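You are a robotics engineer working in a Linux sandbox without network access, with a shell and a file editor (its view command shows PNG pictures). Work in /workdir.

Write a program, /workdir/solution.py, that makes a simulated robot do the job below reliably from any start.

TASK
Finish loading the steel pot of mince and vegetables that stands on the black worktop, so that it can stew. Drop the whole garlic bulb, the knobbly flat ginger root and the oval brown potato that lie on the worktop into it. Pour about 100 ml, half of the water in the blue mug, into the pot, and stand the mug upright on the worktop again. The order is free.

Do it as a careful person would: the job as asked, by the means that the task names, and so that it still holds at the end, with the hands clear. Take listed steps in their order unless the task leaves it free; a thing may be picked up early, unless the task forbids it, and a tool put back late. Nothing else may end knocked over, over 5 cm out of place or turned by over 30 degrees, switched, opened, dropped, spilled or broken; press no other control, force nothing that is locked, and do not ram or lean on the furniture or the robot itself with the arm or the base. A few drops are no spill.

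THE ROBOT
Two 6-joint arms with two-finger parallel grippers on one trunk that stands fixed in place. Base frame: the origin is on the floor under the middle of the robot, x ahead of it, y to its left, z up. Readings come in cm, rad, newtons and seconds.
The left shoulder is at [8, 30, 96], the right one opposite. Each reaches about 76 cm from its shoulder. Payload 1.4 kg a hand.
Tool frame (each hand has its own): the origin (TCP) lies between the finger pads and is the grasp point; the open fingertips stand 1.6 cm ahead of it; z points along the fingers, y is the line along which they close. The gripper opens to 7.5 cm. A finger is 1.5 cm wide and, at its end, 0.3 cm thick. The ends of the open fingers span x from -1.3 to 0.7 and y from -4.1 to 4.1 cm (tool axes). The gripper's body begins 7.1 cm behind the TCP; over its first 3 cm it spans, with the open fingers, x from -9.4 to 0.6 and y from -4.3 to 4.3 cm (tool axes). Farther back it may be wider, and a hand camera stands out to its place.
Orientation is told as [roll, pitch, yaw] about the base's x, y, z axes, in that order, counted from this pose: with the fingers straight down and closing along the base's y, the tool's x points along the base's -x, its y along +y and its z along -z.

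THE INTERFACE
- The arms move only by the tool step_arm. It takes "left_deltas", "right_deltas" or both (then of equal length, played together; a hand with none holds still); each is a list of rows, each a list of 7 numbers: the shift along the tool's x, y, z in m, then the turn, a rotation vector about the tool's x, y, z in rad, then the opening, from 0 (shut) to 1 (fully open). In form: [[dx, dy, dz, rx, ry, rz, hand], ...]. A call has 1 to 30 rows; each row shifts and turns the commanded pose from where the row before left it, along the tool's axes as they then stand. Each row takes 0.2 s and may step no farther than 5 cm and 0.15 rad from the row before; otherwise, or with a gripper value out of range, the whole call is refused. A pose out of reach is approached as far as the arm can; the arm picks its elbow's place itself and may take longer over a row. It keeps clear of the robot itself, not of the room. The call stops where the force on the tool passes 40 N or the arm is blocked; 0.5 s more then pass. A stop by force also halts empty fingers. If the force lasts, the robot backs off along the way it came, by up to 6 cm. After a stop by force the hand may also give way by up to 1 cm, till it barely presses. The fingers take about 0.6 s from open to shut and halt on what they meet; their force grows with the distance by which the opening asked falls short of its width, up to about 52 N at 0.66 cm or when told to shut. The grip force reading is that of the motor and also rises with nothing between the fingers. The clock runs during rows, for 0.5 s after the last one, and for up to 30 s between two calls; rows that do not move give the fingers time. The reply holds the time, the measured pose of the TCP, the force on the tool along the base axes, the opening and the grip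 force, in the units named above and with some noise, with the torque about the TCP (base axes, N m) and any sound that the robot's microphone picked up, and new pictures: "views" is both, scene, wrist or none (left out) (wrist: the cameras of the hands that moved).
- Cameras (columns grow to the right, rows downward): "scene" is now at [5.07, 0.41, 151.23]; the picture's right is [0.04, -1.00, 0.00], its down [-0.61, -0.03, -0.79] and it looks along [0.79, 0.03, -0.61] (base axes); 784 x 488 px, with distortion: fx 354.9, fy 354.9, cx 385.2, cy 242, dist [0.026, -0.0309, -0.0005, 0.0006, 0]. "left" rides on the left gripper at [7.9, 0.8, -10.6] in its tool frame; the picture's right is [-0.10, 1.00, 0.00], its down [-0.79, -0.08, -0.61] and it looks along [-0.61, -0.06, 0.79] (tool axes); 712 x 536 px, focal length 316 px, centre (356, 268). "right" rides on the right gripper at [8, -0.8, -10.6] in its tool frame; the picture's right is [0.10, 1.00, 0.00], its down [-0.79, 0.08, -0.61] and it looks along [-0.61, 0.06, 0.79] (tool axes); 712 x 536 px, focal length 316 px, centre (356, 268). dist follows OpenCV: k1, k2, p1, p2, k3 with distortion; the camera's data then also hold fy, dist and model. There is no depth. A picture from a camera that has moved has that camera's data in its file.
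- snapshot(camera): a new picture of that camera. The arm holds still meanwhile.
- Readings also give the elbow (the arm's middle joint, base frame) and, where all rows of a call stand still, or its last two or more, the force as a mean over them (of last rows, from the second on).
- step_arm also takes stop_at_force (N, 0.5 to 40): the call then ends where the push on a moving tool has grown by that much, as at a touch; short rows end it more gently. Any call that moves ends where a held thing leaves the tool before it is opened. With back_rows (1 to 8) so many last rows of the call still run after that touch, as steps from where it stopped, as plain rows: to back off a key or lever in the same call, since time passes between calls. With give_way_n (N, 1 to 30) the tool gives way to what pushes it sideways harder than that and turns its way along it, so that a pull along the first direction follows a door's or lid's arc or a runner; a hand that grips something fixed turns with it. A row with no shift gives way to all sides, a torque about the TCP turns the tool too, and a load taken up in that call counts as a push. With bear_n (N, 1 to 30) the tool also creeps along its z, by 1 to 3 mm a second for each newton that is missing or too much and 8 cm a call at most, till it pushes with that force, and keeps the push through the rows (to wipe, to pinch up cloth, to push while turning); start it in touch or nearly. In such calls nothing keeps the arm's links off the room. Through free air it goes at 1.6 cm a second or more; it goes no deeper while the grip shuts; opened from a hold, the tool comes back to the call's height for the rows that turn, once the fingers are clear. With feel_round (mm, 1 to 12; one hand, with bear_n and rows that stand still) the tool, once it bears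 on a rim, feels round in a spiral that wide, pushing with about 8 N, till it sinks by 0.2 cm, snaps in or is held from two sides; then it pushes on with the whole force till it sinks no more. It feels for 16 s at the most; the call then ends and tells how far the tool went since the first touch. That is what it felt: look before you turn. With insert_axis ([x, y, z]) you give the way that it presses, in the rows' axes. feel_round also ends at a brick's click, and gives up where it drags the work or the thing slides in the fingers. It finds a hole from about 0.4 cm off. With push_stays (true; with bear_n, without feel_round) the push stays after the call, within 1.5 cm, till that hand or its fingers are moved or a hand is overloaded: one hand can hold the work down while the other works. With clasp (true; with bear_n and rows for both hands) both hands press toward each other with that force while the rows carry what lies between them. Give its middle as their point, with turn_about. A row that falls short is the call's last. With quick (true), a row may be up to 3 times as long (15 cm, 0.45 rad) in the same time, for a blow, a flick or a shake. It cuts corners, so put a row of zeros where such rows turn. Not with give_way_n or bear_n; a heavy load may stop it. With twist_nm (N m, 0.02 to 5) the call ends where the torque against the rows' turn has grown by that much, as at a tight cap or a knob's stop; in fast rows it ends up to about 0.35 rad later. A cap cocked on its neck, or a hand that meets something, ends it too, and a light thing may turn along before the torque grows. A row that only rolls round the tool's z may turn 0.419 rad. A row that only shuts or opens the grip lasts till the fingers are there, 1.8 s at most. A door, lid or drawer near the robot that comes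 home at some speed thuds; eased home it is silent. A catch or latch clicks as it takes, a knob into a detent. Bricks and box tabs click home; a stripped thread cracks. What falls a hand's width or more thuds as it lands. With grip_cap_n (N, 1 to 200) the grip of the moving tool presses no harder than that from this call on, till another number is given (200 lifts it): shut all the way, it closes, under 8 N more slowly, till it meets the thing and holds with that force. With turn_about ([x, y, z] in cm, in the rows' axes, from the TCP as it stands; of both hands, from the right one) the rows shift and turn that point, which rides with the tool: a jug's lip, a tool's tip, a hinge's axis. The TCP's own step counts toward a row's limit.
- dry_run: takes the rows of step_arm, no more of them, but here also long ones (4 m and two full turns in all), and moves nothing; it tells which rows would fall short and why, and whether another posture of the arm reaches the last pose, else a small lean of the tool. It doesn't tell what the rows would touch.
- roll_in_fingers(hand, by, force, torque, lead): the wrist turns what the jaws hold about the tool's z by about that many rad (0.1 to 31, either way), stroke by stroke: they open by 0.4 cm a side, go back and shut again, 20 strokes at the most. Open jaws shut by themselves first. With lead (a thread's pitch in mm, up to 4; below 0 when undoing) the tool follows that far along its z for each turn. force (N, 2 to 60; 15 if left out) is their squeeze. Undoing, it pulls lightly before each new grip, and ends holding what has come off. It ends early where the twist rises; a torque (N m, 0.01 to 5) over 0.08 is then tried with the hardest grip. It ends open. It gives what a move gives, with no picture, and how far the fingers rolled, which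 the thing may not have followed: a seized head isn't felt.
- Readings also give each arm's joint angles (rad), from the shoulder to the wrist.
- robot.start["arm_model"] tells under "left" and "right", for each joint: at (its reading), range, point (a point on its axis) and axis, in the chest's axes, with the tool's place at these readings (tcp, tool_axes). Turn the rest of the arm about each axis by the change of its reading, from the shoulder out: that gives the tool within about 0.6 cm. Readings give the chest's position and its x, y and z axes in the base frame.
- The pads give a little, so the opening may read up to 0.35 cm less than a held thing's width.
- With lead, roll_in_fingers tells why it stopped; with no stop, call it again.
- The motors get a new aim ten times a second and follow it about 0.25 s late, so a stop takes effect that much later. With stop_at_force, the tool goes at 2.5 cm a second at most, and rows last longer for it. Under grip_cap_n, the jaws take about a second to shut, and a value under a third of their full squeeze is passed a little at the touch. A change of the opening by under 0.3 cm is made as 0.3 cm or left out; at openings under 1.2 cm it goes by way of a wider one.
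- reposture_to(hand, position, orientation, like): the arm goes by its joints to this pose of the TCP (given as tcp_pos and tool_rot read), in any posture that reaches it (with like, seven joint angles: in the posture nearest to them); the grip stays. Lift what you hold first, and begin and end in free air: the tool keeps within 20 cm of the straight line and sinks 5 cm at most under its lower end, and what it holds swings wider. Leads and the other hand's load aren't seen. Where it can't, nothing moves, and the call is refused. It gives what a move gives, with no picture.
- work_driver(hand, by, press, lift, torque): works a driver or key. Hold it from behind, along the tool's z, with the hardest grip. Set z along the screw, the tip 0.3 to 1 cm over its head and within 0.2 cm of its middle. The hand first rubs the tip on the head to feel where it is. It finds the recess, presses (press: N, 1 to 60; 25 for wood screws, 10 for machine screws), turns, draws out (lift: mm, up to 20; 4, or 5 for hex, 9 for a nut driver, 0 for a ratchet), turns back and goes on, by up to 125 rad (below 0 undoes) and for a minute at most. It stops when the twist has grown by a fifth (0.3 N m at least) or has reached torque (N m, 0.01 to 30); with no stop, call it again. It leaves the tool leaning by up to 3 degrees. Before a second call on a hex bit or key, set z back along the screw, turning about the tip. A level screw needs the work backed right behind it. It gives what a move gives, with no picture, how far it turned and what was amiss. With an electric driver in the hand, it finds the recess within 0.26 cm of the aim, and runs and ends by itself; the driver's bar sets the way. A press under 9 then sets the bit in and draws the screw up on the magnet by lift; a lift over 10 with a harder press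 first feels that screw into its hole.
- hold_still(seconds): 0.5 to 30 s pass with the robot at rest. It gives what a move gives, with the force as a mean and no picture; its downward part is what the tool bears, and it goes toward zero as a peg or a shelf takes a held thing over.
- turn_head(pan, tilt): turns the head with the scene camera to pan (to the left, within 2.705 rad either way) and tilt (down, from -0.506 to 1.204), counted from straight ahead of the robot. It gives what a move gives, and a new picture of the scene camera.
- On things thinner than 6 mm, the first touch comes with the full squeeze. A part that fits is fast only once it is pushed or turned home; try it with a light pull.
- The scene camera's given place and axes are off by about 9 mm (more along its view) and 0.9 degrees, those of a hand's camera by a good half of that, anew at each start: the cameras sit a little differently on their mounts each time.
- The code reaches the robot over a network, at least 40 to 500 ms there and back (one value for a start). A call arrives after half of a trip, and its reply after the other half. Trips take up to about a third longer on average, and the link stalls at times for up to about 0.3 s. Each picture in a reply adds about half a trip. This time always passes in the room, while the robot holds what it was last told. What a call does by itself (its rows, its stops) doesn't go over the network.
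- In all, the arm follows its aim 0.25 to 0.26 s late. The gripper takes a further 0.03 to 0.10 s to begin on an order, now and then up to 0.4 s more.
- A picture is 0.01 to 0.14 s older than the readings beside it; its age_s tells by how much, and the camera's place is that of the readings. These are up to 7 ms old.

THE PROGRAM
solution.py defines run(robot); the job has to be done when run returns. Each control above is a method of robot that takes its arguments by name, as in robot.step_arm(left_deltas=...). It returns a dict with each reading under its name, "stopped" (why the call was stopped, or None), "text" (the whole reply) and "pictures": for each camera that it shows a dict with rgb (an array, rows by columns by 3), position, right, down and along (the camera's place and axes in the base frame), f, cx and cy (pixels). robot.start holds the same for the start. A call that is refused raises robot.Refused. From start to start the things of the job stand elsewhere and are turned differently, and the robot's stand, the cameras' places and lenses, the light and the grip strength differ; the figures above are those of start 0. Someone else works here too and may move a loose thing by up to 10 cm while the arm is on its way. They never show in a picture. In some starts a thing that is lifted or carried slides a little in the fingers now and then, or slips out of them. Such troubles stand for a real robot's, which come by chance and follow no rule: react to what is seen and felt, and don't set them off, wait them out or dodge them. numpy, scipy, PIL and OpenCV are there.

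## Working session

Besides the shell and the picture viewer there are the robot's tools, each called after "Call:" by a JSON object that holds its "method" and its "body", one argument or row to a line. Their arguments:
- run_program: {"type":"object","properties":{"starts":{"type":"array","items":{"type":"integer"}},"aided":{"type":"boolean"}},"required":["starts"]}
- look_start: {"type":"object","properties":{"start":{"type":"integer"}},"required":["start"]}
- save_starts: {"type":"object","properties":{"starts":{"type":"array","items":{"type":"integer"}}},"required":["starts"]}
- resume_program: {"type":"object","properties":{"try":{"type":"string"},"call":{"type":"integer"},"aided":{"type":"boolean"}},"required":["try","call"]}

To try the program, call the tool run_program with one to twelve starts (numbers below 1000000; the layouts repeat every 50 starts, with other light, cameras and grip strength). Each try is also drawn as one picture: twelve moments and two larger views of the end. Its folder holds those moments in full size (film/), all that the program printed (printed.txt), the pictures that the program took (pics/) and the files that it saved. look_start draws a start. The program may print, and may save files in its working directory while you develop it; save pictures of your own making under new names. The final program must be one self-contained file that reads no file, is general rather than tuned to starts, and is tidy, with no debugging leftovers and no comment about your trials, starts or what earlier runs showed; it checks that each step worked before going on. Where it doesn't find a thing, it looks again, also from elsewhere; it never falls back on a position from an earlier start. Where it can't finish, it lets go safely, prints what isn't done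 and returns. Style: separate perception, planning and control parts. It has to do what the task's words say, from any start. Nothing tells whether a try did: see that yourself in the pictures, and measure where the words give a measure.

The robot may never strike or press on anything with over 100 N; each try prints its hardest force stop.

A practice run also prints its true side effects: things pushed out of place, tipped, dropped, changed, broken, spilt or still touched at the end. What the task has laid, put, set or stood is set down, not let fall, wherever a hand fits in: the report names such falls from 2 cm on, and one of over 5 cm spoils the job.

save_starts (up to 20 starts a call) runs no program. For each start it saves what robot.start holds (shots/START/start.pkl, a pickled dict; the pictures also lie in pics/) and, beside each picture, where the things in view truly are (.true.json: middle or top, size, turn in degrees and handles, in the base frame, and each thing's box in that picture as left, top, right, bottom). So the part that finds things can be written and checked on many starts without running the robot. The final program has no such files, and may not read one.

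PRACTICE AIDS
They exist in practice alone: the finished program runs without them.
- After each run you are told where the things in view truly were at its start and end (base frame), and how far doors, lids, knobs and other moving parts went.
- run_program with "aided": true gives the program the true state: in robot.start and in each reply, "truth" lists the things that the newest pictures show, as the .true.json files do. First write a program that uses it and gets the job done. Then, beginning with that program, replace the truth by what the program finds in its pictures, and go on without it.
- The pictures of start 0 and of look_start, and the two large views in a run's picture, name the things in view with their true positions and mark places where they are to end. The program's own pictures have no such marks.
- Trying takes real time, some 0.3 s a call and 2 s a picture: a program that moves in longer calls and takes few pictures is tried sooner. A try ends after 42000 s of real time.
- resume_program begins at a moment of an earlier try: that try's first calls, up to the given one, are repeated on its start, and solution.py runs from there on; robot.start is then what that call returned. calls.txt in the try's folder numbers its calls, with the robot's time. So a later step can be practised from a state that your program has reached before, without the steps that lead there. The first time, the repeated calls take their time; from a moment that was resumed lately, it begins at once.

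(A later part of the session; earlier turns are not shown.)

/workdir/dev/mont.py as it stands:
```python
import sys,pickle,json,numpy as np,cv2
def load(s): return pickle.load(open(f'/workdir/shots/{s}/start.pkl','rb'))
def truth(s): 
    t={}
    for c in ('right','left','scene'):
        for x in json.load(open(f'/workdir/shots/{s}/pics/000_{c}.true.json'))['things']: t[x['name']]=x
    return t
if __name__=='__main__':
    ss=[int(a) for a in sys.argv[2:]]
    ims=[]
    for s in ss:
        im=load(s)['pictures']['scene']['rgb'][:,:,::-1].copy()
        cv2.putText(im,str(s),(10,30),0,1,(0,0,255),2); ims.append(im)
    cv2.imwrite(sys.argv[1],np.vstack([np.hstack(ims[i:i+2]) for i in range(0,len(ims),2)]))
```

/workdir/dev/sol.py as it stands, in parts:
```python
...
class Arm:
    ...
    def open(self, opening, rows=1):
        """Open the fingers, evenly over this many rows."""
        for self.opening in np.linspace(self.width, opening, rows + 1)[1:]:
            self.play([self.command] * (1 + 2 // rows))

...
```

```bash
cd /workdir; cat src/70_job.py; cat dev/build.py dev/rec.py dev/replay.py dev/tp.py
```

```text
# ======================================================================================
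# Skills: keeping track of the scene, and handling things in it
# ======================================================================================

HEAD_VIEWS = [(-0.05, 0.85), (-0.45, 0.8), (0.35, 0.8), (-0.1, 0.65), (-0.1, 1.05)]
FOOD_SQUEEZE = 30.0
MUG_SQUEEZE = 200.0
LEAST_PINCH_DEPTH = 1.3
TILT_RESERVE = math.radians(7)


class Scene:
    """The things on the worktop and the foods in the pot, as last seen."""

    def __init__(self, robot):
        self.robot = robot
        self.things, self.in_pot = {}, {}
        self.pot_view = self.pot_aim = None

    @property
    def pot(self):
        return self.things[POT.name]

    def obstacles(self, without=None):
        return [thing for name, thing in {**self.things, **self.in_pot}.items() if name != without]

    def note(self, thing):
        if thing is not None:
            self.things[thing.shape.name] = thing

    def survey(self, enough):
        """Find everything anew with the head, from further angles till the pot is found and enough() holds."""
        self.things = {}
        for aim in HEAD_VIEWS:
            view = head_view(self.robot, *aim)
            if POT.name not in self.things:
                self.note(find_pot(view))
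                self.pot_view, self.pot_aim = view, aim
            for shape, find in ((MUG, find_mug), (BOTTLE, find_bottle)):
                self.note(self.things.get(shape.name) or find(view))
            if POT.name in self.things:
                for food in FOODS:
                    if food.name not in {**self.things, **self.in_pot}:
                        self.note(find_food(view, food, self.pot, list(self.things.values())))
                if enough():
                    return
        if POT.name not in self.things:
            raise Mishap("the pot is not to be seen")

    def patches(self, food):
        return patches_in_pot(self.pot_view, self.pot, food.colour)

    def check_pot(self):
        if pot_has_moved(head_view(self.robot, *self.pot_aim), self.pot):
            raise Mishap("the pot has been moved")


class Hand:
    """What one arm can do among the things of the scene."""

    def __init__(self, arm, scene):
        self.arm, self.linkage, self.scene = arm, arm.linkage, scene
        self.held = None        # the thing in the fingers, in the tool frame
        self.home = None        # that thing as it stood
        self.grip = None
        self.way_out = None     # the postures through which it has been lifted and carried
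        self.water = 0.0
        sign = self.linkage.sign
        self.rest = self.linkage.joints(Pose(np.array([27.0, 42.0 * sign, 111.0]), tool_axes(0.5 * sign, 0.6)))

    # ---- the empty hand ----

    def wake(self):
        """Raise the hand from where it starts, calibrate its camera against the tiles and rest it."""
        arm = self.arm
        x, y, z = arm.tool.position
        arm.follow(straight_path(self.linkage, arm.tool, Pose(np.array([x - 3.0, y, max(z, 101.0)]), tool_axes(0.0, 0.2))))
        arm.follow(chain(arm.joints, self.rest, 12))
        for heading, pitch in ((0.0, 1.3), (0.25, 1.15), (-0.25, 1.15)):
            facing_wall = Pose(np.array([36.0, 33.0 * self.linkage.sign, 119.0]), tool_axes(heading, pitch))
            arm.follow(chain(arm.joints, self.linkage.joints(facing_wall), 12), rest=1)
            if arm.calibrate_camera():
                break
        arm.follow(chain(arm.joints, self.rest, 12))

    def route(self, goal):
        riders = riders_with(max(self.arm.opening, self.arm.width), self.held)
        return plan_route(self.linkage, self.arm.joints, goal, riders, self.scene.obstacles())

    def travel(self, goal):
        self.arm.follow(required(self.route(goal), f"there is no free way for the {self.arm.side} arm"), rest=1)

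    def withdraw(self):
        """Bring the hand to its rest; where it is hemmed in, first back along its fingers and up."""
        arm = self.arm
        for _ in range(5):
            if np.abs(arm.joints - self.rest).max() < 0.2:
                return
            route = self.route(self.rest)
            if route is None:
                back = self.linkage.joints(arm.tool.shifted(2.0 * UP - 3.0 * arm.tool.z))
                route = chain(arm.joints, np.clip(back, Linkage.LOWEST, Linkage.HIGHEST), 6)
            arm.follow(route, rest=1)
        raise Mishap(f"the {arm.side} arm cannot get back to its rest")

    def grips(self, thing):
        plan = mug_grips if thing.shape is MUG else food_grips
        return plan(self.linkage, thing, self.scene.obstacles(thing.shape.name))

    def reach_for(self, thing, grip, stops):
        """Bring the open fingers round a thing, looking and correcting at each stop on the way in."""
        arm = self.arm
        arm.opening = grip.opening
        self.travel(self.linkage.joints(grip.backed_off(stops[0])))
        for back in (*stops[1:], 0.0):
            thing = arm.locate(arm.look(), thing)
            self.scene.note(thing)
            grips = self.grips(thing)
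            changes = [length(rotation_vector(other.pose.axes @ grip.pose.axes.T)) for other in grips]
            if not grips or min(changes) > 0.5:
                raise Mishap(f"the {thing.shape.name} cannot be taken as planned")
            grip = grips[np.argmin([other.cost + 15 * change for other, change in zip(grips, changes)])]
            miss = arm.settle(arm.move_straight(grip.backed_off(back)), 0.2 if back == 0 else 0.3)
        if miss > 0.8:
            arm.move_straight(grip.backed_off(stops[0]))
            raise Mishap(f"the fingers did not get round the {thing.shape.name}")
        return thing, grip

    # ---- holding things ----

    def take(self, thing, grip, stops, squeeze):
        self.home, self.grip = self.reach_for(thing, grip, stops)
        self.held, self.way_out = Thing(thing.shape, self.arm.tool.inverse() @ self.home.pose), None
        del self.scene.things[thing.shape.name]
        self.arm.shut(squeeze)
        self.check_hold()

    def is_holding(self):
        shape = self.held.shape
        return 0.15 < self.arm.width < 2.0 if shape is MUG else self.arm.width > 0.55 * shape.grip_width

    def check_hold(self):
        if not self.is_holding():
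            raise Mishap(f"the {self.held.shape.name} is not in the fingers")

    def lift(self, speed, load=None):
        self.way_out = self.arm.joints[None]
        lifted = (self.home.pose @ self.held.pose.inverse()).shifted(1.4 * UP + 0.9 * self.grip.retreat)
        posture = self.arm.move_straight(lifted, speed, load=load, rest=2)
        self.way_out = posture[None]
        self.check_hold()
        return posture

    def set_down(self):
        """Stand what is held at its former place, and hand its weight over to the worktop."""
        arm, is_mug = self.arm, self.held.shape is MUG

        def place():
            return plan_stand(self.linkage, self.held, self.home, self.scene.pot, self.scene.obstacles())

        above = self.linkage.joints(place().shifted(2.3 * UP))
        route = self.mug_route(above) if is_mug else self.route(above)
        if route is None:
            reached = np.argmin(length(self.way_out - arm.joints))
            route = np.vstack([arm.joints, self.way_out[reached::-1]])
        arm.follow(route, 9.0, 0.25, rest=2)
        if is_mug:
            self.held = self.see_mug() or self.held
        goal = place()
        arm.settle(arm.move_straight(goal.shifted(1.0 * UP), 3.0), 0.3, 3)
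        down = arm.move_straight(goal, 1.5)
        arm.follow(chain(down, down, 2), load=NO_LOAD, rest=2)
        stood = arm.tool @ self.held.pose
        self.home = standing(self.held.shape, level_part(stood.position) + WORKTOP_Z * UP, azimuth(stood.axes[:, 0]))

    def clear(self):
        """Set down whatever is still held, draw the fingers off it, and bring the hand to its rest."""
        arm = self.arm
        if self.held is not None:
            if self.way_out is not None and self.is_holding():
                self.set_down()
            self.scene.note(self.home)
            self.held = None
            arm.open(self.grip.opening, 4)
            arm.move_straight(arm.tool.shifted(5.0 * self.grip.retreat), 4.0, load=NO_LOAD)
        self.withdraw()

    # ---- the foods ----

    def rate_food_grip(self, food):
        """The best grip on a food, and its cost together with that of the way into the pot."""
        for grip in self.grips(food):
            held = Thing(food.shape, grip.pose.inverse() @ food.pose)
            others = self.scene.obstacles(food.shape.name)
            return grip, grip.cost + 0.3 * plan_release(self.linkage, held, grip.opening, self.scene.pot, others)[1]
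        return None, math.inf

    def put_in_pot(self, food, grip):
        arm, scene, name = self.arm, self.scene, food.shape.name
        self.take(food, grip, (7.0, 3.5), FOOD_SQUEEZE)
        release, _ = plan_release(self.linkage, self.held, self.grip.opening, scene.pot, scene.obstacles())
        required(release, f"the {name} cannot be brought into the pot")
        self.lift(6.0)
        self.way_out = route = required(self.route(release), f"there is no free way for the {name}")
        highest = np.clip(np.argmax(self.linkage.pose(route).position[:, 2]), 1, len(route) - 2)
        arm.follow(route[:highest + 1])
        self.check_hold()
        scene.check_pot()
        arm.follow(route[highest:], 12.0, rest=1)
        arm.settle(release, 0.5, 2)
        self.check_hold()
        self.held = None
        arm.open(self.grip.opening)

    # ---- the mug ----

    def measure_water(self, least, most):
        """Look into the standing mug; this also shows where its handle is."""
        arm, scene = self.arm, self.scene
        arm.opening = FULL_OPENING
        for depth_seen in (9.5, 12.0, 8.0):
            mug = scene.things[MUG.name]
            posture = plan_water_view(self.linkage, arm.mount, mug, scene.obstacles(), depth_seen)
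            if posture is not None:
                self.travel(posture)
                arm.settle(posture, 0.6, 1)
                view = arm.look()
                mug = with_mug_handle(view, arm.locate(view, mug))
                scene.note(mug)
                water = find_water(view, mug, least, most)
                if water is not None:
                    return water
        raise Mishap("the water in the mug is not to be seen")

    def choose_mug_grip(self, mug, tilts):
        """Of the best pinch at each pitch and for each side of the mug, the one that also pours best."""
        kinds = {}
        for grip in self.grips(mug):
            side = dot(grip.pose.position - mug.position, grip.pose.axes[:, 1]) > 0
            kinds.setdefault((side, round(float(angle_between(grip.pose.z, -UP)) / 0.1)), grip)
        choices = []
        for grip in list(kinds.values())[:12]:
            held = Thing(MUG, grip.pose.inverse() @ mug.pose)
            pour, cost = plan_pour(self.linkage, held, self.scene.pot, self.scene.obstacles(MUG.name), *tilts)
            if pour is not None:
                choices.append((grip.cost + 0.6 * cost, grip))
        if not choices:
            raise Mishap("the mug cannot be taken so that it pours into the pot")
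        return min(choices, key=lambda choice: choice[0])[1]

    def see_mug(self, just_taken=False):
        """The mug's pose in the hand as the hand's camera shows it now, or None."""
        view = self.arm.look()
        view.camera = self.arm.mount
        return find_held_mug(view, self.held, just_taken)

    def check_mug(self, just_taken=False):
        self.check_hold()
        self.held = required(self.see_mug(just_taken), "the mug does not show in the fingers as it should")
        if dot(self.held.top - FINGERTIP, self.held.pose.z) < LEAST_PINCH_DEPTH:
            raise Mishap("the mug has slid too far down the fingers")

    @property
    def mug_tilt(self):
        return angle_between((self.arm.tool @ self.held.pose).z, UP)

    def mug_load(self):
        return np.r_[self.held.pose.carry(3.8 * UP[None])[0], MUG_MASS + self.water / 1000]

    def mug_route(self, goal):
        most_tilt = max(tilt_keeping(self.water) - TILT_RESERVE, self.mug_tilt) + 0.01
        return plan_carry(self.linkage, self.arm.joints, goal, self.held, self.scene.pot, self.scene.obstacles(), most_tilt)

    def tip(self, pour, tilt, turn_speed):
        """Turn the mug about its lip to this tilt."""
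        path = self.linkage.joints(pour.tool(self.held, np.linspace(self.mug_tilt, tilt, 12)))
        path += np.linspace(1, 0, 12)[:, None] * (self.arm.joints - path[0])
        self.water = min(self.water, water_kept(tilt))
        self.arm.follow(path, 4.0, turn_speed, self.mug_load(), rest=2)
        return path[-1]

    def pour(self, water, keep):
        """Take the mug, which holds this much water, and tip it over the pot till it keeps only so much."""
        arm, scene, mug = self.arm, self.scene, self.scene.things[MUG.name]
        ready, last = tilt_keeping(water) - TILT_RESERVE, tilt_keeping(keep)
        self.water = water
        self.take(mug, self.choose_mug_grip(mug, (ready, last + 0.03)), (6.0, 3.7), MUG_SQUEEZE)
        self.check_mug(just_taken=True)
        pour, _ = plan_pour(self.linkage, self.held, scene.pot, scene.obstacles(), ready, last + 0.03)
        required(pour, "the mug cannot be tipped over the pot")
        scene.check_pot()
        arm.settle(self.lift(2.0, self.mug_load()), 0.4, 3)
        self.check_mug()
        route = self.mug_route(self.linkage.joints(pour.tool(self.held, ready)))
        self.way_out = required(route, "there is no free way for the mug")
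        arm.follow(route, 9.0, 0.2, rest=2)
        scene.check_pot()
        self.check_mug()
        arm.settle(self.tip(pour, ready, 0.1), 0.5, 2)
        try:
            self.tip(pour, last - 0.07, 0.09)
            self.check_mug()
            arm.settle(self.tip(pour, last, 0.05), 0.25, 2)
            arm.wait(3.0)
        finally:
            self.tip(pour, ready, 0.2)
            arm.wait(1.0)


# ======================================================================================
# The job
# ======================================================================================

PORTION = 100.0
PORTION_TOLERANCE = 14.0
LIKELY_FILL = (140.0, 280.0)
ROUNDS = 8


class Job:
    """Each step works in rounds: it looks, returns True if its part is done, and else acts."""

    def __init__(self, robot):
        self.scene = Scene(robot)
        self.hands = [Hand(Arm(robot, side), self.scene) for side in ("right", "left")]
        self.patches_before = {}
        self.first_water = None
        self.poured = 0.0
        self.extra = 0.0
        self.has_tipped = False

    def persist(self, step, *arguments):
        """Run a step, with the hands cleared before each round, till it is done. Returns whether it is."""
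        for _ in range(ROUNDS):
            try:
                for hand in self.hands:
                    hand.clear()
                if step(*arguments):
                    return True
            except Mishap as mishap:
                print(f"Looking again: {mishap}.")
        return False

    def load_food(self, food):
        scene = self.scene

        def is_placed():
            if food.name in self.patches_before:
                seen = find_new_in_pot(self.patches_before[food.name], scene.patches(food), food, scene.pot)
                if seen is not None:
                    scene.in_pot[food.name] = seen
                    scene.things.pop(food.name, None)
            return food.name in {**scene.things, **scene.in_pot}

        scene.survey(is_placed)
        if food.name in scene.in_pot:
            return True
        thing = required(scene.things.get(food.name), f"the {food.name} is not to be seen")
        self.patches_before[food.name] = scene.patches(food)
        hand, grip, _ = min(((hand, *hand.rate_food_grip(thing)) for hand in self.hands), key=lambda choice: choice[2])
        hand.put_in_pot(thing, required(grip, f"neither hand can take the {food.name}"))
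        return False

    def pour_water(self):
        scene = self.scene
        scene.survey(lambda: MUG.name in scene.things)
        mug = required(scene.things.get(MUG.name), "the mug is not to be seen standing")
        hand = min(self.hands, key=lambda hand: length(mug.position - hand.linkage.base))
        water = hand.measure_water(*(LIKELY_FILL if self.first_water is None else (20.0, self.first_water + 20.0)))
        self.first_water = self.first_water or water
        self.poured = self.first_water - water
        if self.poured > PORTION - PORTION_TOLERANCE:
            return True
        if self.has_tipped:
            self.extra += 0.5 * min(PORTION - self.poured, 40.0)
        self.has_tipped = False
        hand.pour(water, self.first_water - PORTION - self.extra)
        self.has_tipped = True
        return False

    def do(self):
        """Returns what is not done."""
        for hand in self.hands:
            hand.wake()
        undone = [f"the {food.name} is not seen in the pot" for food in FOODS if not self.persist(self.load_food, food)]
        if not self.persist(self.pour_water):
            undone.append(f"the pouring is not finished (about {self.poured:.0f} ml are measured)")
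        elif self.poured > PORTION + 2 * PORTION_TOLERANCE:
            undone.append(f"too much water has left the mug (about {self.poured:.0f} ml)")
        if not self.persist(lambda: True):
            undone.append("the hands are not clear")
        return undone


def run(robot):
    job = Job(robot)
    try:
        undone = job.do()
    except Mishap as mishap:
        undone = [f"nothing is loaded, as {mishap}"]
    if undone:
        print("Not done: " + "; ".join(undone) + ".")
    else:
        print(f"Done: the three foods are in the pot, and about {job.poured:.0f} ml of water.")
import sys,glob
src=''.join(open(f).read() for f in sorted(glob.glob('/workdir/src/[0-9]*.py'))).rstrip()+'\n'
open('/workdir/dev/sol.py','w').write(src)
if len(sys.argv)>1:
    extra=''.join('\n\n'+open(f'/workdir/dev/{a}.py').read() for a in sys.argv[1:] if a!='final')
    open('/workdir/solution.py','w').write(src+extra)
# ---- practice harness ----
import pickle as _pk, traceback as _tb
np.set_printoptions(suppress=True,precision=2,linewidth=220)
_DBG=open('dbg.txt','w'); _CALLS=[]; _STATE={}
def P(*a): print(f'[{len(_CALLS)}|{_STATE.get("clock",0):.0f}s]',*a,file=_DBG,flush=True)
def _truth(name):
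    t=_STATE.get('truth')
    if isinstance(t,dict): t=t.get('things',t)
    for x in t or []:
        if x['name']==name: return x
class _Rec:
    def __init__(s,robot): s._r=robot; s.start=robot.start; s.Refused=robot.Refused
    def __getattr__(s,n):
        def f(**k):
            r=getattr(s._r,n)(**k); _CALLS.append((n,k,r)); _STATE['clock']=r.get('clock',_STATE.get('clock',0))
            if r.get('truth'): _STATE['truth']=r['truth']
            if r.get('stopped'): P('STOPPED',r['stopped'])
            for w in ('thud','sound','heard','click','splash'):
                if w in r['text']: P('TEXT',[l for l in r['text'].split('\n') if w in l]); break
            return r
        return f
def _wrap(owner,name,after,before=None):
    raw=owner[name] if isinstance(owner,dict) else owner.__dict__[name]; static=isinstance(raw,staticmethod); f=raw.__func__ if static else raw
    def g(*a,**k):
        b=before(*a,**k) if before else None
        r=f(*a,**k); after(r,b,*a,**k); return r
    if isinstance(owner,dict): owner[name]=g
    else: setattr(owner,name,staticmethod(g) if static else g)
_G=globals(); _d=lambda x:np.degrees(x).round(1)
_wrap(Arm,'follow',lambda r,b,a,path,*x,**k:P('  go',a.side[0],a.tool.position.round(1),'err',a.tool.position-a.linkage.pose(path[-1]).position,'dq',_d(a.joints-path[-1]),'lead',_d(a.lead),'w',a.width))
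_wrap(Arm,'learn',lambda r,b,a,s,e,n:P('  learn',a.side[0],*(('rot',_d(e),'sd',_d(np.sqrt(np.diag(n)))) if not s[:,6:].any() else ('pos',e)),'off',_d(a.offsets),'base',a.linkage.base-a.motors.base))
_wrap(Arm,'shut',lambda r,b,a,*x:P('shut',a.width,a.reading('finger_force')))
_wrap(Arm,'calibrate_camera',lambda r,b,a:P('mount',r,a.mount.position))
_f=lambda t:(*t.position[:2].round(1).tolist(),round(float(_d(azimuth(t.pose.axes[:,0])))))
_wrap(Scene,'survey',lambda r,b,j,w:P('survey',{n[:6]:_f(t) for n,t in j.things.items()},'in pot',{n[:6]:_f(t)[:2] for n,t in j.in_pot.items()}))
_wrap(Hand,'reach_for',lambda r,b,h,t,g,s:P('reached',t.shape.name,h.arm.side,'q',_d(h.arm.joints),'cost',round(r[1].cost,2),'pitch',_d(angle_between(r[1].pose.z,-UP))))
def _seen(r,b,h,*a,**k):
    if r is None: P('held: NOT SEEN'); return
    P('held: moved',(h.held.pose.inverse()@r.pose).carry(np.array([9.5*UP]))[0]-9.5*UP,_d(rotation_vector(r.pose.axes@h.held.pose.axes.T)),'depth %.2f w %.2f'%(dot(r.top-FINGERTIP,r.pose.z),h.arm.width),'tilt',_d(angle_between((h.arm.tool@r.pose).z,UP)),'centre',(h.arm.tool@r.pose).carry(np.array([[1.9,0,4.75]]))[0],*(['truth',{k:v for k,v in (_truth('mug') or {}).items() if k in('centre','tilt')}] if _STATE.get('truth') else []))
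_wrap(Hand,'see_mug',_seen)
_wrap(_G,'find_water',lambda r,b,v,m,*a:P('water',r and round(r),'depth',r and round(depth_of_water(r),2)))
_wrap(Hand,'tip',lambda r,b,h,p,t,s:P('tipped to',_d(t),'is',_d(h.mug_tilt),'lip',p.lip-h.scene.pot.position,'dir',_d(p.direction),'lip angle',_d((p.lip_angle+np.pi)%TURN-np.pi),'q',_d(h.arm.joints)))
_wrap(Arm,'wait',lambda r,b,a,s:P('waited',s,'tilt',[_d(h.mug_tilt) for h in _STATE['job'].hands if h.held is not None],(_truth('mug') or {}).get('tilt')))
_wrap(Job,'__init__',lambda r,b,j,rb:_STATE.update(job=j))
def _rel(r,b,a,*x):
    j=_STATE['job']
    if POT.name in j.scene.things: P('opened at',a.tool.position-j.scene.pot.position,'w',a.width)
_wrap(Arm,'open',_rel)
_wrap(_G,'find_new_in_pot',lambda r,b,x,y,f,p:P('patch',f.name,ndimage.binary_opening(y&~ndimage.binary_dilation(x),np.ones((4,4))).sum()/16))
_wrap(_G,'pot_has_moved',lambda r,b,v,p:P('  pot moved?',r,*(lambda f,s:((f.position-p.position)[:2],round(s,2)))(*best_placing(v,ridges(v),[p],(11,11,0),.35,.4))))
_init=Mishap.__init__
def _mi(s,*a): _init(s,*a); P('MISHAP',*a)
Mishap.__init__=_mi
_run=run
def run(robot):
    try: _run(_Rec(robot))
    except Exception: P(_tb.format_exc()); print(_tb.format_exc()[-900:])
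    finally:
        if not _STATE.get('replay'): _pk.dump((robot.start,_CALLS),open('calls.pkl','wb'))
"""replay(run_dir, hooks): run that try's own solution.py against its recorded replies."""
import pickle,os,types,sys,numpy as np
def replay(folder,patch=None):
    folder=os.path.abspath(folder); start,calls=pickle.load(open(folder+'/calls.pkl','rb'))
    os.makedirs('/tmp/rp',exist_ok=True); old=os.getcwd(); os.chdir('/tmp/rp')
    m=types.ModuleType('old'); sys.modules['old']=m
    exec(compile(open(folder+'/solution.py').read(),'old','exec'),m.__dict__)
    m._STATE['replay']=True
    class R:
        class Refused(Exception): pass
        def __init__(s): s.start=start; s.i=0
        def __getattr__(s,n):
            def f(**k):
                c=calls[s.i]; s.i+=1
                assert c[0]==n,(s.i,c[0],n)
                return c[2]
            return f
    r=R()
    if patch: patch(m,r)
    m.run(r); os.chdir(old); return m
import sys,time; sys.path.insert(0,'/workdir/dev')
from ts import *
def scene(s):
    t=truth(s); o={}
    for n,sh in (('steel pot',POT),('mug',MUG),('potato',POTATO),('ginger root',GINGER),('garlic bulb',GARLIC)):
        y=np.radians(t[n]['yaw']); p=np.array(t[n]['centre'])-(1.9*bearing(y) if n=='mug' else 0); p[2]=92; o[sh.name]=standing(sh,p,y)
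    o['oil bottle']=standing(BOTTLE,o['pot'].position+[14.5,-33,0]); return o
L={s:Linkage(s) for s in ('left','right')}
def pitch(lk,q): return np.degrees(math.pi-q[1]-q[2]-q[3])
if __name__=='__main__':
  for s in range(20):
    o=scene(s); line=f'{s:2d}'; t0=time.time()
    for n in ('potato','ginger root','garlic bulb'):
        f=o.pop(n); line+=f' |{n[:3]}'
        for side,lk in L.items():
            g=food_grips(lk,f,list(o.values()))
            if not g: continue
            g=g[0]; held=Thing(f.shape,g.pose.inverse()@f.pose); r=plan_release(lk,held,g.opening,o['pot'],list(o.values())); q=lk.joints(g.pose)
            line+=f' {side[0]} c{g.cost:.1f} p{pitch(lk,q):.0f} r{np.degrees(q[5]):.0f} '+('NOREL' if r is None else f'h{(lk.pose(r[0])@held.pose).carry(f.shape.height/2*UP[None])[0,2]-97-f.shape.height/2:.1f}')
    print(line,f'{time.time()-t0:.1f}s')
```

```bash
cd /workdir; ls runs/008_start0 runs/008_start0/film; cat runs/008_start0/printed.txt; grep -v '  go\|learn' runs/008_start0/dbg.txt | cut -c1-260 | tail -40; cat dev/ts.py dev/draw.py | head -80
```

```text
runs/008_start0:
calls.pkl
calls.txt
dbg.txt
film
film.png
pics
printed.txt
solution.py
track.pkl

runs/008_start0/film:
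00_0s.png
01_52s.png
02_117s.png
03_176s.png
04_214s.png
05_234s.png
06_249s.png
07_260s.png
08_318s.png
09_360s.png
10_466s.png
11_505s.png
Looking again: the garlic bulb is 1.9 cm from where it was.
Looking again: the garlic bulb is not to be seen.
Looking again: the garlic bulb is not to be seen.
Looking again: the garlic bulb is not to be seen.
Looking again: the garlic bulb is not to be seen.
Looking again: the garlic bulb is not to be seen.
Looking again: the garlic bulb is not to be seen.
Looking again: the right arm was stopped: stopped in row 1 (right hand): the arm was blocked; the commanded pose is now the measured one.
Looking again: the right arm was stopped: stopped in row 2 (right hand): the arm was blocked; the commanded pose is now the measured one.
Not done: the garlic bulb is not seen in the pot.
[93|252s] patch garlic bulb 0.0
[94|254s] patch garlic bulb 0.0
[95|257s] patch garlic bulb 0.0
[96|260s] patch garlic bulb 0.0
[97|262s] patch garlic bulb 0.0
[97|262s] survey {'pot': (62.5, 9.9, 93), 'mug': (63.6, -14.0, -96), 'oil bo': (75.4, -21.0, 0)} in pot {'potato': (59.6, 8.4), 'ginger': (63.6, 15.4)}
[97|262s] MISHAP the garlic bulb is not to be seen
[98|264s] survey {'pot': (62.4, 10.0, 93), 'mug': (63.5, -14.0, -96), 'oil bo': (74.9, -21.0, 0)} in pot {'potato': (59.6, 8.4), 'ginger': (63.6, 15.4)}
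[101|274s] water 206 depth 3.54
[111|295s] reached mug right q [12.  45.3 50.8 33.9  2.3  2. ] cost 1.09 pitch 50.0
[112|297s] shut 1.26 51.8
[113|298s] held: moved [-0.11  0.4  -0.24] [ 0.7  1.3 -0.8] depth 3.07 w 1.26 tilt 1.3 centre [ 63.89 -15.77  96.86] truth {'centre': [65.1, -16.6, 96.8], 'tilt': 2}
[114|301s]   pot moved? False [-0.35  0.  ] 0.34
[119|310s] held: moved [ 0.01 -0.05  0.04] [ 0.2 -0.4 -0.3] depth 3.14 w 1.25 tilt 0.6 centre [ 62.68 -15.96  98.93] truth {'centre': [64.0, -16.8, 98.6], 'tilt': 3}
[122|322s]   pot moved? False [ 0.   -0.35] 0.3
[123|324s] STOPPED stopped in row 1 (right hand): the arm was blocked; the commanded pose is now the measured one
[123|324s] MISHAP the right arm was stopped: stopped in row 1 (right hand): the arm was blocked; the commanded pose is now the measured one
[126|334s] held: moved [ 0.    0.   -0.02] [-0.1 -0.2  0.1] depth 3.12 w 1.23 tilt 1.2 centre [ 63.21 -15.67  98.16] truth {'centre': [64.5, -16.5, 98.1], 'tilt': 2}
[136|350s] opened at [  2.55 -27.13   7.09] w 3.62
[139|360s] survey {'pot': (62.4, 10.0, 90), 'mug': (63.6, -14.2, -105), 'oil bo': (74.9, -21.0, 0)} in pot {'potato': (59.6, 8.4), 'ginger': (63.6, 15.4)}
[141|369s] water 205 depth 3.58
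[153|392s] reached mug right q [11.7 39.6 62.2 23.5  2.8  1.6] cost 1.53 pitch 55.0
[154|394s] shut 1.36 51.8
[155|395s] held: moved [ 0.09  0.19 -0.09] [ 0.3  1.5 -0.5] depth 2.56 w 1.36 tilt 1.1 centre [ 63.21 -15.8   96.89] truth {'centre': [64.8, -16.8, 96.8], 'tilt': 1}
[156|398s]   pot moved? False [-0.35  0.  ] 0.34
[161|407s] held: moved [ 0.14 -0.18 -0.31] [ -0.5 -12.4   0.6] depth 2.66 w 0.85 tilt 12.0 centre [ 62.98 -15.9   98.33] truth {'centre': [64.4, -16.6, 98.0], 'tilt': 10}
[164|418s]   pot moved? False [ 0.   -0.35] 0.36
[165|420s] held: moved [ 0.02 -0.04  0.06] [ 0.1 -0.8 -0.1] depth 2.75 w 0.85 tilt 39.2 centre [ 61.09   0.03 107.4 ] truth {'centre': [62.9, -0.5, 107.4], 'tilt': 39}
[166|424s] tipped to 38.7 is 39.4 lip [-2.48 -2.88 17.4 ] dir 152.1 lip angle -116.3 q [ 36.2  41.3  47.7  20.6 -22.4  24.5]
[169|434s] tipped to 58.3 is 54.4 lip [-2.48 -2.88 17.4 ] dir 152.1 lip angle -116.3 q [ 39.7  58.7  30.5  14.8 -30.2  42.5]
[170|435s] held: moved [ 0.07 -0.09  0.09] [-0.4 -0.5  0.3] depth 2.84 w 0.85 tilt 54.3 centre [ 65.18   3.62 104.07] truth {'centre': [67.3, 2.8, 103.9], 'tilt': 55}
[171|443s] tipped to 62.4 is 58.0 lip [-2.48 -2.88 17.4 ] dir 152.1 lip angle -116.3 q [ 40.5  56.6  37.7   7.5 -31.7  46.9]
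[173|446s] STOPPED stopped in row 2 (right hand): the arm was blocked; the commanded pose is now the measured one
[173|446s] MISHAP the right arm was stopped: stopped in row 2 (right hand): the arm was blocked; the commanded pose is now the measured one
[174|450s] tipped to 38.7 is 38.9 lip [-2.48 -2.88 17.4 ] dir 152.1 lip angle -116.3 q [ 37.2  43.5  47.8  20.1 -22.6  25.4]
[175|452s] waited 1.0 tilt [np.float64(38.9)] 39
[178|462s] held: moved [-0.03  0.02 -0.08] [ 0.4  0.5 -0.3] depth 2.77 w 0.83 tilt 1.2 centre [ 60.61 -15.95  98.4 ] truth {'centre': [62.0, -17.0, 98.4], 'tilt': 4}
[188|479s] opened at [ -0.38 -27.37   7.62] w 3.65
[191|488s] survey {'pot': (62.3, 10.0, 93), 'mug': (61.3, -14.6, -126), 'oil bo': (74.9, -20.5, 0)} in pot {'potato': (59.6, 8.4), 'ginger': (63.6, 15.4)}
[194|498s] water 117 depth 5.86
import sys,time,pickle; sys.path.insert(0,'/workdir/dev')
from sol import *
import sol
from mont import load,truth
np.set_printoptions(suppress=True,precision=1,linewidth=200)
def survey(pic):
    v=View(pic); c,cov=room_correction(v,.016); v.camera=Pose(v.eye,rotation(c)@v.camera.axes)
    out={}; out['steel pot']=pot=find_pot(v); out['mug']=mug=find_mug(v); out['sunflower oil bottle']=find_bottle(v)
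    oth=[mug] if mug else []
    if pot:
        for n in FOODS:
            out[n.name]=f=find_food(v,n,pot,oth)
            if f: oth.append(f)
    return v,out
def toolpose(r,side): return Pose(np.array(r[side+'_tcp_pos']),Rotation.from_euler('xyz',r[side+'_tool_rot']).as_matrix()@FINGERS_DOWN)
def report(tag,pic,t,LOG):
    LOG.clear(); v,out=survey(pic); line=f'{tag}'; ref=None
    for n,th in out.items():
        if n[:3]=='sun': continue
        nm=n.replace('steel ',''); sc=sorted([l[2] for l in LOG if l[0]=='s' and l[1]==nm])[::-1]+[0,0]; f=[l[2] for l in LOG if l[0]=='f' and l[1]==nm]+[0]
        line+=f'|{nm[:3]} {sc[0]*100:.0f}+{max(f)*100:.0f}'
        if th is None or n not in t: line+=' NONE'; continue
        c=np.array(t[n]['centre'])-(1.9*bearing(np.radians(t[n]['yaw'])) if n=='mug' else 0)
        d=(th.position-c)[:2]; dy=(np.degrees(azimuth(th.pose.axes[:,0]))-t[n]['yaw']); per=180 if n=='steel pot' else 360
        if ref is None: ref=d
        else: d=d-ref
        if np.abs(d).max()>1.2: line+=f' {d[0]:.1f},{d[1]:.1f}'
        line+=('' if n[:3] in('gar','sun') else f' {(dy+per/2)%per-per/2:.0f}°')+('*' if th.shape not in (POT,MUG,*FOODS) else '')
    print(line)
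if __name__=='__main__':
    from spy import *
    spy('best_placing',lambda a,r:('s',r[0].shape.name,r[1])); spy('fit_outline',lambda a,r:('f',r[0].shape.name,r[1]))
    for s in range(20): report(s,load(s)['pictures']['scene'],truth(s),LOG)
from sol import *
def overlay(v,things,centre=None,S=3,size=(760,440),mask=True):
    im=v.rgb[:,:,::-1].copy()
    if mask: im[v.hidden]=im[v.hidden]*.6+np.array([60,0,0])
    im=im.clip(0,255).astype(np.uint8)
    u=v.centre if centre is None else v.project(np.asarray(centre,float)); o=np.array(size)/2-S*u
    im=cv2.warpAffine(im,np.array([[S,0,o[0]],[0,S,o[1]]]),size,flags=cv2.INTER_CUBIC if S>1 else cv2.INTER_AREA)
    for th in things:
        if th is None: continue
        if th.shape is BOTTLE: P=[rim_outline(v,th,4.4,h)[0] for h in (0,15)]
        else:
            P=[o_[0][o_[2]] for _,o_ in outlines(v,th)]
            if th.shape.radius: P.append(th.balls[:,:3])
        for p in v.project(np.vstack(P))*S+o: cv2.circle(im,(int(p[0]*4),int(p[1]*4)),4,(0,255,0),-1,cv2.LINE_AA,2)
    return im
def label(im,t): cv2.putText(im,str(t),(5,18),0,.55,(0,0,255),2); return im
def grid(ims,cols,out='/workdir/view/s.png'):
    ims=list(ims)
    while len(ims)%cols: ims.append(np.zeros_like(ims[0]))
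    cv2.imwrite(out,np.vstack([np.hstack(ims[i:i+cols]) for i in range(0,len(ims),cols)]))
```

View /workdir/start0/pics/000_scene.png

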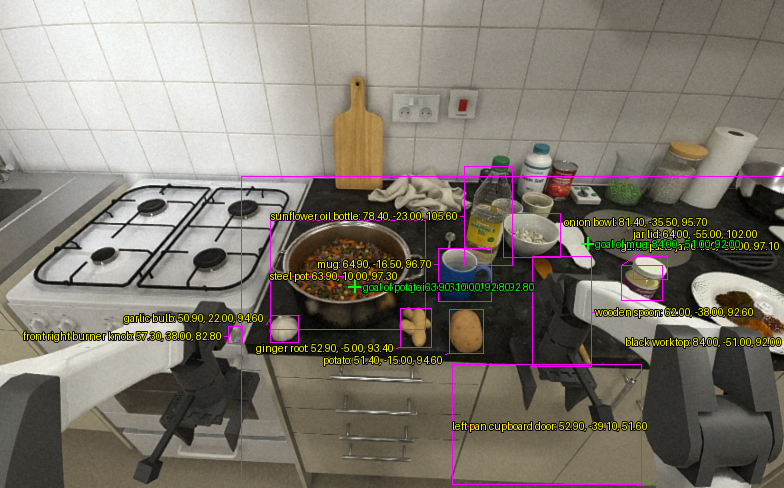

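```bash
cd /workdir; cat dev/grab_track.py; cat dev/blk.py | head -40; python3 - <<'E'
import json
t=json.load(open('shots/0/pics/000_scene.true.json')) if __import__('os').path.exists('shots/0/pics/000_scene.true.json') else None
import glob; print(glob.glob('shots/0/*'),glob.glob('shots/0/*/*'))
E
cat dev/mont.py | head -20
```

```text
import sys,pickle,numpy as np; sys.path.insert(0,'/workdir/dev')
from replay import replay
out=[]
def patch(m,r):
    play=m.Arm.play
    def g(a,poses,**k):
        stop=False; way=a.way.copy(); q0=a.motors.joints(a.read_pose); c0=a.command
        try: play(a,poses,**k)
        except m.Mishap: stop=True; raise
        finally:
            c=poses[-1]
            out.append(dict(i=r.i,side=a.side,stop=stop,cmd=(c.position,c.axes),c0=(c0.position,c0.axes),read=(a.read_pose.position,a.read_pose.axes),qc=a.motors.joints(c),q=a.motors.joints(a.read_pose),q0=q0,way=way,load=a.load.copy(),w=a.width,force=a.reading('force'),n=len(poses),ff=a.reading('finger_force')))
    m.Arm.play=g
replay(sys.argv[1],patch); pickle.dump(out,open(sys.argv[1]+'/track.pkl','wb'))

def run(robot):
    np.set_printoptions(suppress=True,precision=1,linewidth=200)
    a=Arm(robot,'right'); a.opening=0.0; C=Pose(np.array([51.41419690174506, 14.20201722020862, 119.43867817009532]),np.array([[-0.5085145297785283, -0.5894216642920176, 0.6276902696930629], [0.47368429292397973, 0.41726402971349646, 0.7755732848315263], [-0.7190522676699042, 0.6917173058197129, 0.06701496242098728]])); a.command=C; Q=a.motors.joints(C)
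    def go(c,n,tag):
        before=a.read_pose; t0=a.reply['clock']
        try: a.play([c]*n); st=''
        except Mishap as m: st=str(m)
        r=before if st else a.read_pose
        print(tag,'%.1f cm %.1f deg'%(length(c.position-r.position),np.degrees(length(rotation_vector(c.axes@r.axes.T)))),np.degrees(a.motors.joints(c)-a.motors.joints(r)),a.reading('force'),'%.1fs'%(a.reply['clock']-t0),st[25:])
        if st: a.command=a.read_pose
        return st
    go(C,10,'still')
    for j,sg in ((3,-1),(1,-1),(2,-1)):
        for k in range(1,9):
            d=np.zeros(6); d[j]=sg*k*np.radians(.3)
            if go(a.motors.pose(Q+d),3,f'j{j} {k}'): break
        for k in (.3,.6,1.): go(a.motors.pose(a.motors.joints(a.command)*(1-k)+k*Q),3,'  back')
['shots/0/start.pkl', 'shots/0/pics'] ['shots/0/pics/000_scene.png', 'shots/0/pics/000_left.json', 'shots/0/pics/000_left.png', 'shots/0/pics/000_scene.json', 'shots/0/pics/000_scene.true.json', 'shots/0/pics/000_right.true.json', 'shots/0/pics/000_right.png', 'shots/0/pics/000_left.true.json', 'shots/0/pics/000_right.json']
import sys,pickle,json,numpy as np,cv2
def load(s): return pickle.load(open(f'/workdir/shots/{s}/start.pkl','rb'))
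def truth(s): 
    t={}
    for c in ('right','left','scene'):
        for x in json.load(open(f'/workdir/shots/{s}/pics/000_{c}.true.json'))['things']: t[x['name']]=x
    return t
if __name__=='__main__':
    ss=[int(a) for a in sys.argv[2:]]
    ims=[]
    for s in ss:
        im=load(s)['pictures']['scene']['rgb'][:,:,::-1].copy()
        cv2.putText(im,str(s),(10,30),0,1,(0,0,255),2); ims.append(im)
    cv2.imwrite(sys.argv[1],np.vstack([np.hstack(ims[i:i+2]) for i in range(0,len(ims),2)]))
```

```bash
cd /workdir; for d in runs/009_start13 runs/010_start4; do echo $d; cut -c1-170 $d/printed.txt | head -32; done; python3 - <<'E'
import sys; sys.path.insert(0,'dev')
from mont import truth
for s in range(20):
    t=truth(s); w=t.get('black worktop'); p=t['steel pot']['centre']
    if s==0: print(w)
    e=w['centre'][0]-w['size'][0]/2 if w and 'centre' in w else None
    print(s,p[:2],'edge',e,[round(t[n]['centre'][0]-p[0],1) for n in ('garlic bulb','ginger root','potato','mug')],[round(t[n]['centre'][1]-p[1],1) for n in ('garlic bulb','ginger root','potato','mug')])
E
```

```text
runs/009_start13
pitch 1.0 down
12 5.1 cm 9.5 deg [ 0.2  3.5  1.2  4.8 -1.  -0. ] [-13.8, 1.2, 12.7] 1.1s 
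13 5.5 cm 10.4 deg [ 0.3  3.7  1.4  5.3 -1.2 -0. ] [-12.7, 0.5, 14.1] 1.2s 
14 5.9 cm 11.2 deg [ 0.4  3.7  1.4  6.  -1.3 -0. ] [-13.3, 1.3, 14.5] 1.2s 
15 6.4 cm 12.0 deg [ 0.3  4.2  1.5  6.3 -1.3 -0. ] [-14.3, 1.1, 15.5] 1.2s 
16 6.9 cm 13.3 deg [ 0.3  4.3  1.3  7.7 -1.2  0. ] [-15.0, 1.8, 16.3] 1.1s 
17 7.4 cm 14.5 deg [ 0.4  4.1  1.4  9.  -1.5 -0. ] [-15.4, 1.3, 16.6] 1.2s 
18 7.9 cm 15.4 deg [ 0.4  4.6  1.4  9.3 -1.5 -0. ] [-14.8, 2.3, 16.5] 1.2s 
19 8.4 cm 16.4 deg [ 0.4  4.9  1.3 10.1 -1.6 -0. ] [-18.0, 2.9, 17.9] 1.1s 
20 8.8 cm 16.4 deg [ 0.4  6.2  1.7  8.5 -1.4 -0.1] [-21.4, 3.5, 28.6] 1.2s 
21 9.3 cm 16.4 deg [ 0.4  7.7  2.   6.7 -1.4 -0.1] [-4.5, 0.8, 5.1] 0.9s : stopped in row 2 (right hand): the force on the tool 
pitch 0.15 down
8 2.9 cm 1.2 deg [-0.   2.4  3.5 -4.7  0.1 -0.1] [0.5, -0.6, 18.7] 1.2s 
9 3.4 cm 1.6 deg [-0.1  3.   3.7 -5.1  0.2 -0. ] [0.8, 0.2, 19.6] 1.1s 
10 3.9 cm 1.9 deg [-0.   3.5  4.1 -5.7  0.1 -0.1] [-0.8, -0.5, 22.6] 1.2s 
11 4.4 cm 2.2 deg [-0.   4.2  4.3 -6.3  0.2 -0. ] [-1.8, 0.0, 23.4] 1.2s 
12 4.8 cm 2.5 deg [-0.1  4.8  4.6 -6.8  0.1 -0.1] [-2.3, -0.7, 26.5] 1.1s 
13 5.1 cm 2.5 deg [-0.   5.1  4.7 -7.3  0.1 -0.1] [-3.6, 0.1, 27.4] 1.2s 
14 5.4 cm 2.8 deg [-0.1  5.8  4.7 -7.7  0.2  0. ] [-5.0, -0.2, 28.8] 1.2s 
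15 5.8 cm 2.8 deg [-0.   6.3  4.8 -8.3  0.2 -0. ] [-4.0, 0.2, 31.5] 1.1s 
16 6.3 cm 2.8 deg [-0.1  6.6  5.5 -9.3  0.2 -0.1] [-5.0, 0.3, 33.8] 1.2s 
17 6.8 cm 2.8 deg [  0.    7.    6.1 -10.3   0.2  -0.1] [-3.2, 0.8, 37.5] 1.2s 
18 7.3 cm 2.8 deg [  0.    7.4   6.7 -11.3   0.2  -0.1] [-1.2, 0.7, 4.2] 0.9s : stopped in row 2 (right hand): the force on the tool 
pitch 1.0 wrist
2 1.0 cm 2.3 deg [ 0.  -1.8 -0.6  4.7 -0.  -0.2] [-2.0, -0.6, 3.7] 1.1s 
3 1.2 cm 3.0 deg [ 0.  -1.4 -0.2  4.5 -0.1 -0.2] [-4.3, 0.5, 5.9] 1.2s 
4 1.6 cm 3.7 deg [ 0.2 -1.   0.1  4.5 -0.3 -0.3] [-5.0, 0.2, 7.2] 1.2s 
5 1.8 cm 4.3 deg [ 0.1 -1.1  0.1  5.2 -0.4 -0.3] [-5.4, 0.3, 7.8] 1.1s 
6 2.1 cm 4.9 deg [ 0.1 -1.1  0.1  5.9 -0.2 -0.3] [-6.3, 0.4, 6.3] 1.2s 
7 2.3 cm 5.5 deg [ 0.  -1.1  0.   6.5 -0.2 -0.2] [-6.7, 0.1, 5.5] 1.2s 
8 2.5 cm 6.1 deg [ 0.  -1.1  0.1  7.  -0.2 -0.2] [-4.8, 0.0, 5.8] 1.1s 
9 2.8 cm 6.6 deg [ 0.2 -1.1  0.1  7.5 -0.3 -0.2] [-4.0, 1.5, 5.5] 1.2s 
runs/010_start4
still 7.3 cm 11.0 deg [-0.1 -3.5 -0.9 -6.8  0.6 -1.1] [5.9, 5.1, -2.6] 2.8s 
j3 1 7.4 cm 11.3 deg [-0.1 -3.5 -0.9 -7.1  0.6 -1.1] [0.4, 0.1, -1.2] 1.7s : stopped in row 3 (right hand): the arm was blocked; the commanded pose is now the measured on
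  back 3.2 cm 5.3 deg [-0.  -1.3 -0.5 -3.6  0.3 -0.5] [-0.1, 0.1, -1.9] 1.8s : stopped in row 3 (right hand): the arm was blocked; the commanded pose is now the measured 
  back 6.9 cm 11.1 deg [-0.2 -2.9 -1.1 -7.3  0.6 -1.1] [-0.9, 0.0, -0.9] 2.0s : stopped in row 4 (right hand): the arm was blocked; the commanded pose is now the measured
  back 11.9 cm 18.2 deg [ -0.2  -5.   -2.6 -10.9   0.4  -1.9] [0.5, 0.7, -1.9] 2.1s : stopped in row 5 (right hand): the arm was blocked; the commanded pose is now the me
j1 1 10.2 cm 15.6 deg [ 0.1 -3.5 -3.3 -9.   0.8 -1.4] [1.2, 1.4, -1.2] 2.2s : stopped in row 5 (right hand): the arm was blocked; the commanded pose is now the measured o
  back 2.1 cm 3.2 deg [ 0.1 -0.4 -1.2 -1.6  0.  -0.2] [0.6, 0.9, -1.6] 1.7s : stopped in row 3 (right hand): the arm was blocked; the commanded pose is now the measured o
  back 6.1 cm 9.9 deg [ 0.1 -1.3 -2.9 -5.8  0.1 -0.8] [0.4, 0.8, -1.5] 2.0s : stopped in row 4 (right hand): the arm was blocked; the commanded pose is now the measured o
  back 10.9 cm 16.9 deg [ 0.1 -3.  -4.6 -9.6  0.5 -1.7] [0.9, 0.5, -0.9] 2.1s : stopped in row 5 (right hand): the arm was blocked; the commanded pose is now the measured
j2 1 7.9 cm 11.6 deg [ 0.3 -2.1 -3.8 -5.8  0.3 -0.9] [0.4, 0.6, -1.1] 2.0s : stopped in row 4 (right hand): the arm was blocked; the commanded pose is now the measured on
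  back 2.3 cm 3.5 deg [ 0.  -0.6 -1.1 -1.9  0.2 -0.3] [0.9, -0.4, -0.7] 1.7s : stopped in row 3 (right hand): the arm was blocked; the commanded pose is now the measured 
  back 6.4 cm 10.1 deg [ 0.1 -1.6 -2.7 -5.9  0.3 -0.9] [0.4, -0.2, -2.1] 2.0s : stopped in row 4 (right hand): the arm was blocked; the commanded pose is now the measured
  back 11.2 cm 16.6 deg [ 0.  -3.4 -4.9 -8.5  0.9 -1.8] [1.1, 0.3, -1.1] 2.2s : stopped in row 5 (right hand): the arm was blocked; the commanded pose is now the measured
{'name': 'black worktop', 'top': [84.0, -51.0, 92.0], 'size': [156.0, 67.0], 'yaw': -90.0, 'box': [241, 176, 809, 511]}
0 [63.9, 10.0] edge None [-13.0, -11.0, -12.5, 1.0] [12.0, -15.0, -25.0, -26.5]
1 [56.0, 1.9] edge None [-13.0, -11.0, -6.1, -8.8] [12.0, -15.0, -24.2, -38.1]
2 [54.4, 10.0] edge None [-13.0, -11.0, -12.5, -4.8] [12.0, -15.0, -25.0, -35.2]
3 [51.0, 1.2] edge None [-13.0, -11.0, -14.3, -0.9] [12.0, -15.0, -29.5, -37.6]
4 [56.0, 10.0] edge None [-13.0, -11.0, -14.0, -0.7] [12.0, -15.0, -31.2, -35.2]
5 [51.0, 3.9] edge None [-13.0, -11.0, -12.7, 0.6] [12.0, -15.0, -26.9, -29.4]
6 [56.0, 17.1] edge None [-13.0, -11.0, -6.4, -6.1] [12.0, -15.0, -23.8, -36.5]
7 [56.0, 3.4] edge None [-13.0, -11.0, -15.0, 1.0] [12.0, -15.0, -25.6, -33.5]
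8 [56.0, 6.8] edge None [-13.0, -11.0, -14.5, 0.4] [12.0, -15.0, -25.2, -31.1]
9 [56.0, 8.5] edge None [-13.0, -11.0, -14.0, -4.4] [12.0, -15.0, -30.6, -26.1]
10 [53.7, 5.0] edge None [-13.0, -11.0, -12.5, 0.4] [12.0, -15.0, -25.0, -34.5]
11 [56.0, 6.4] edge None [-13.0, -11.0, -8.9, -6.1] [12.0, -15.0, -24.0, -36.4]
12 [56.0, 1.6] edge None [-13.0, -11.0, -12.1, -1.1] [12.0, -15.0, -34.0, -32.0]
13 [50.1, 5.0] edge None [-13.0, -11.0, -12.5, -0.9] [12.0, -15.0, -25.0, -27.1]
14 [66.0, 7.1] edge None [-13.0, -11.0, -14.5, -1.5] [12.0, -15.0, -24.6, -33.4]
15 [56.0, 6.2] edge None [-13.0, -11.0, -13.2, -1.5] [12.0, -15.0, -28.2, -25.9]
16 [56.0, 10.0] edge None [-13.0, -11.0, -12.5, 0.6] [12.0, -15.0, -25.0, -31.0]
17 [56.0, 7.9] edge None [-13.0, -11.0, -14.2, -5.0] [12.0, -15.0, -23.9, -36.3]
18 [66.0, 16.1] edge None [-13.0, -11.0, -14.6, 1.0] [12.0, -15.0, -29.4, -34.7]
19 [56.0, 6.7] edge None [-13.0, -11.0, -7.2, -4.4] [12.0, -15.0, -24.4, -36.5]
```

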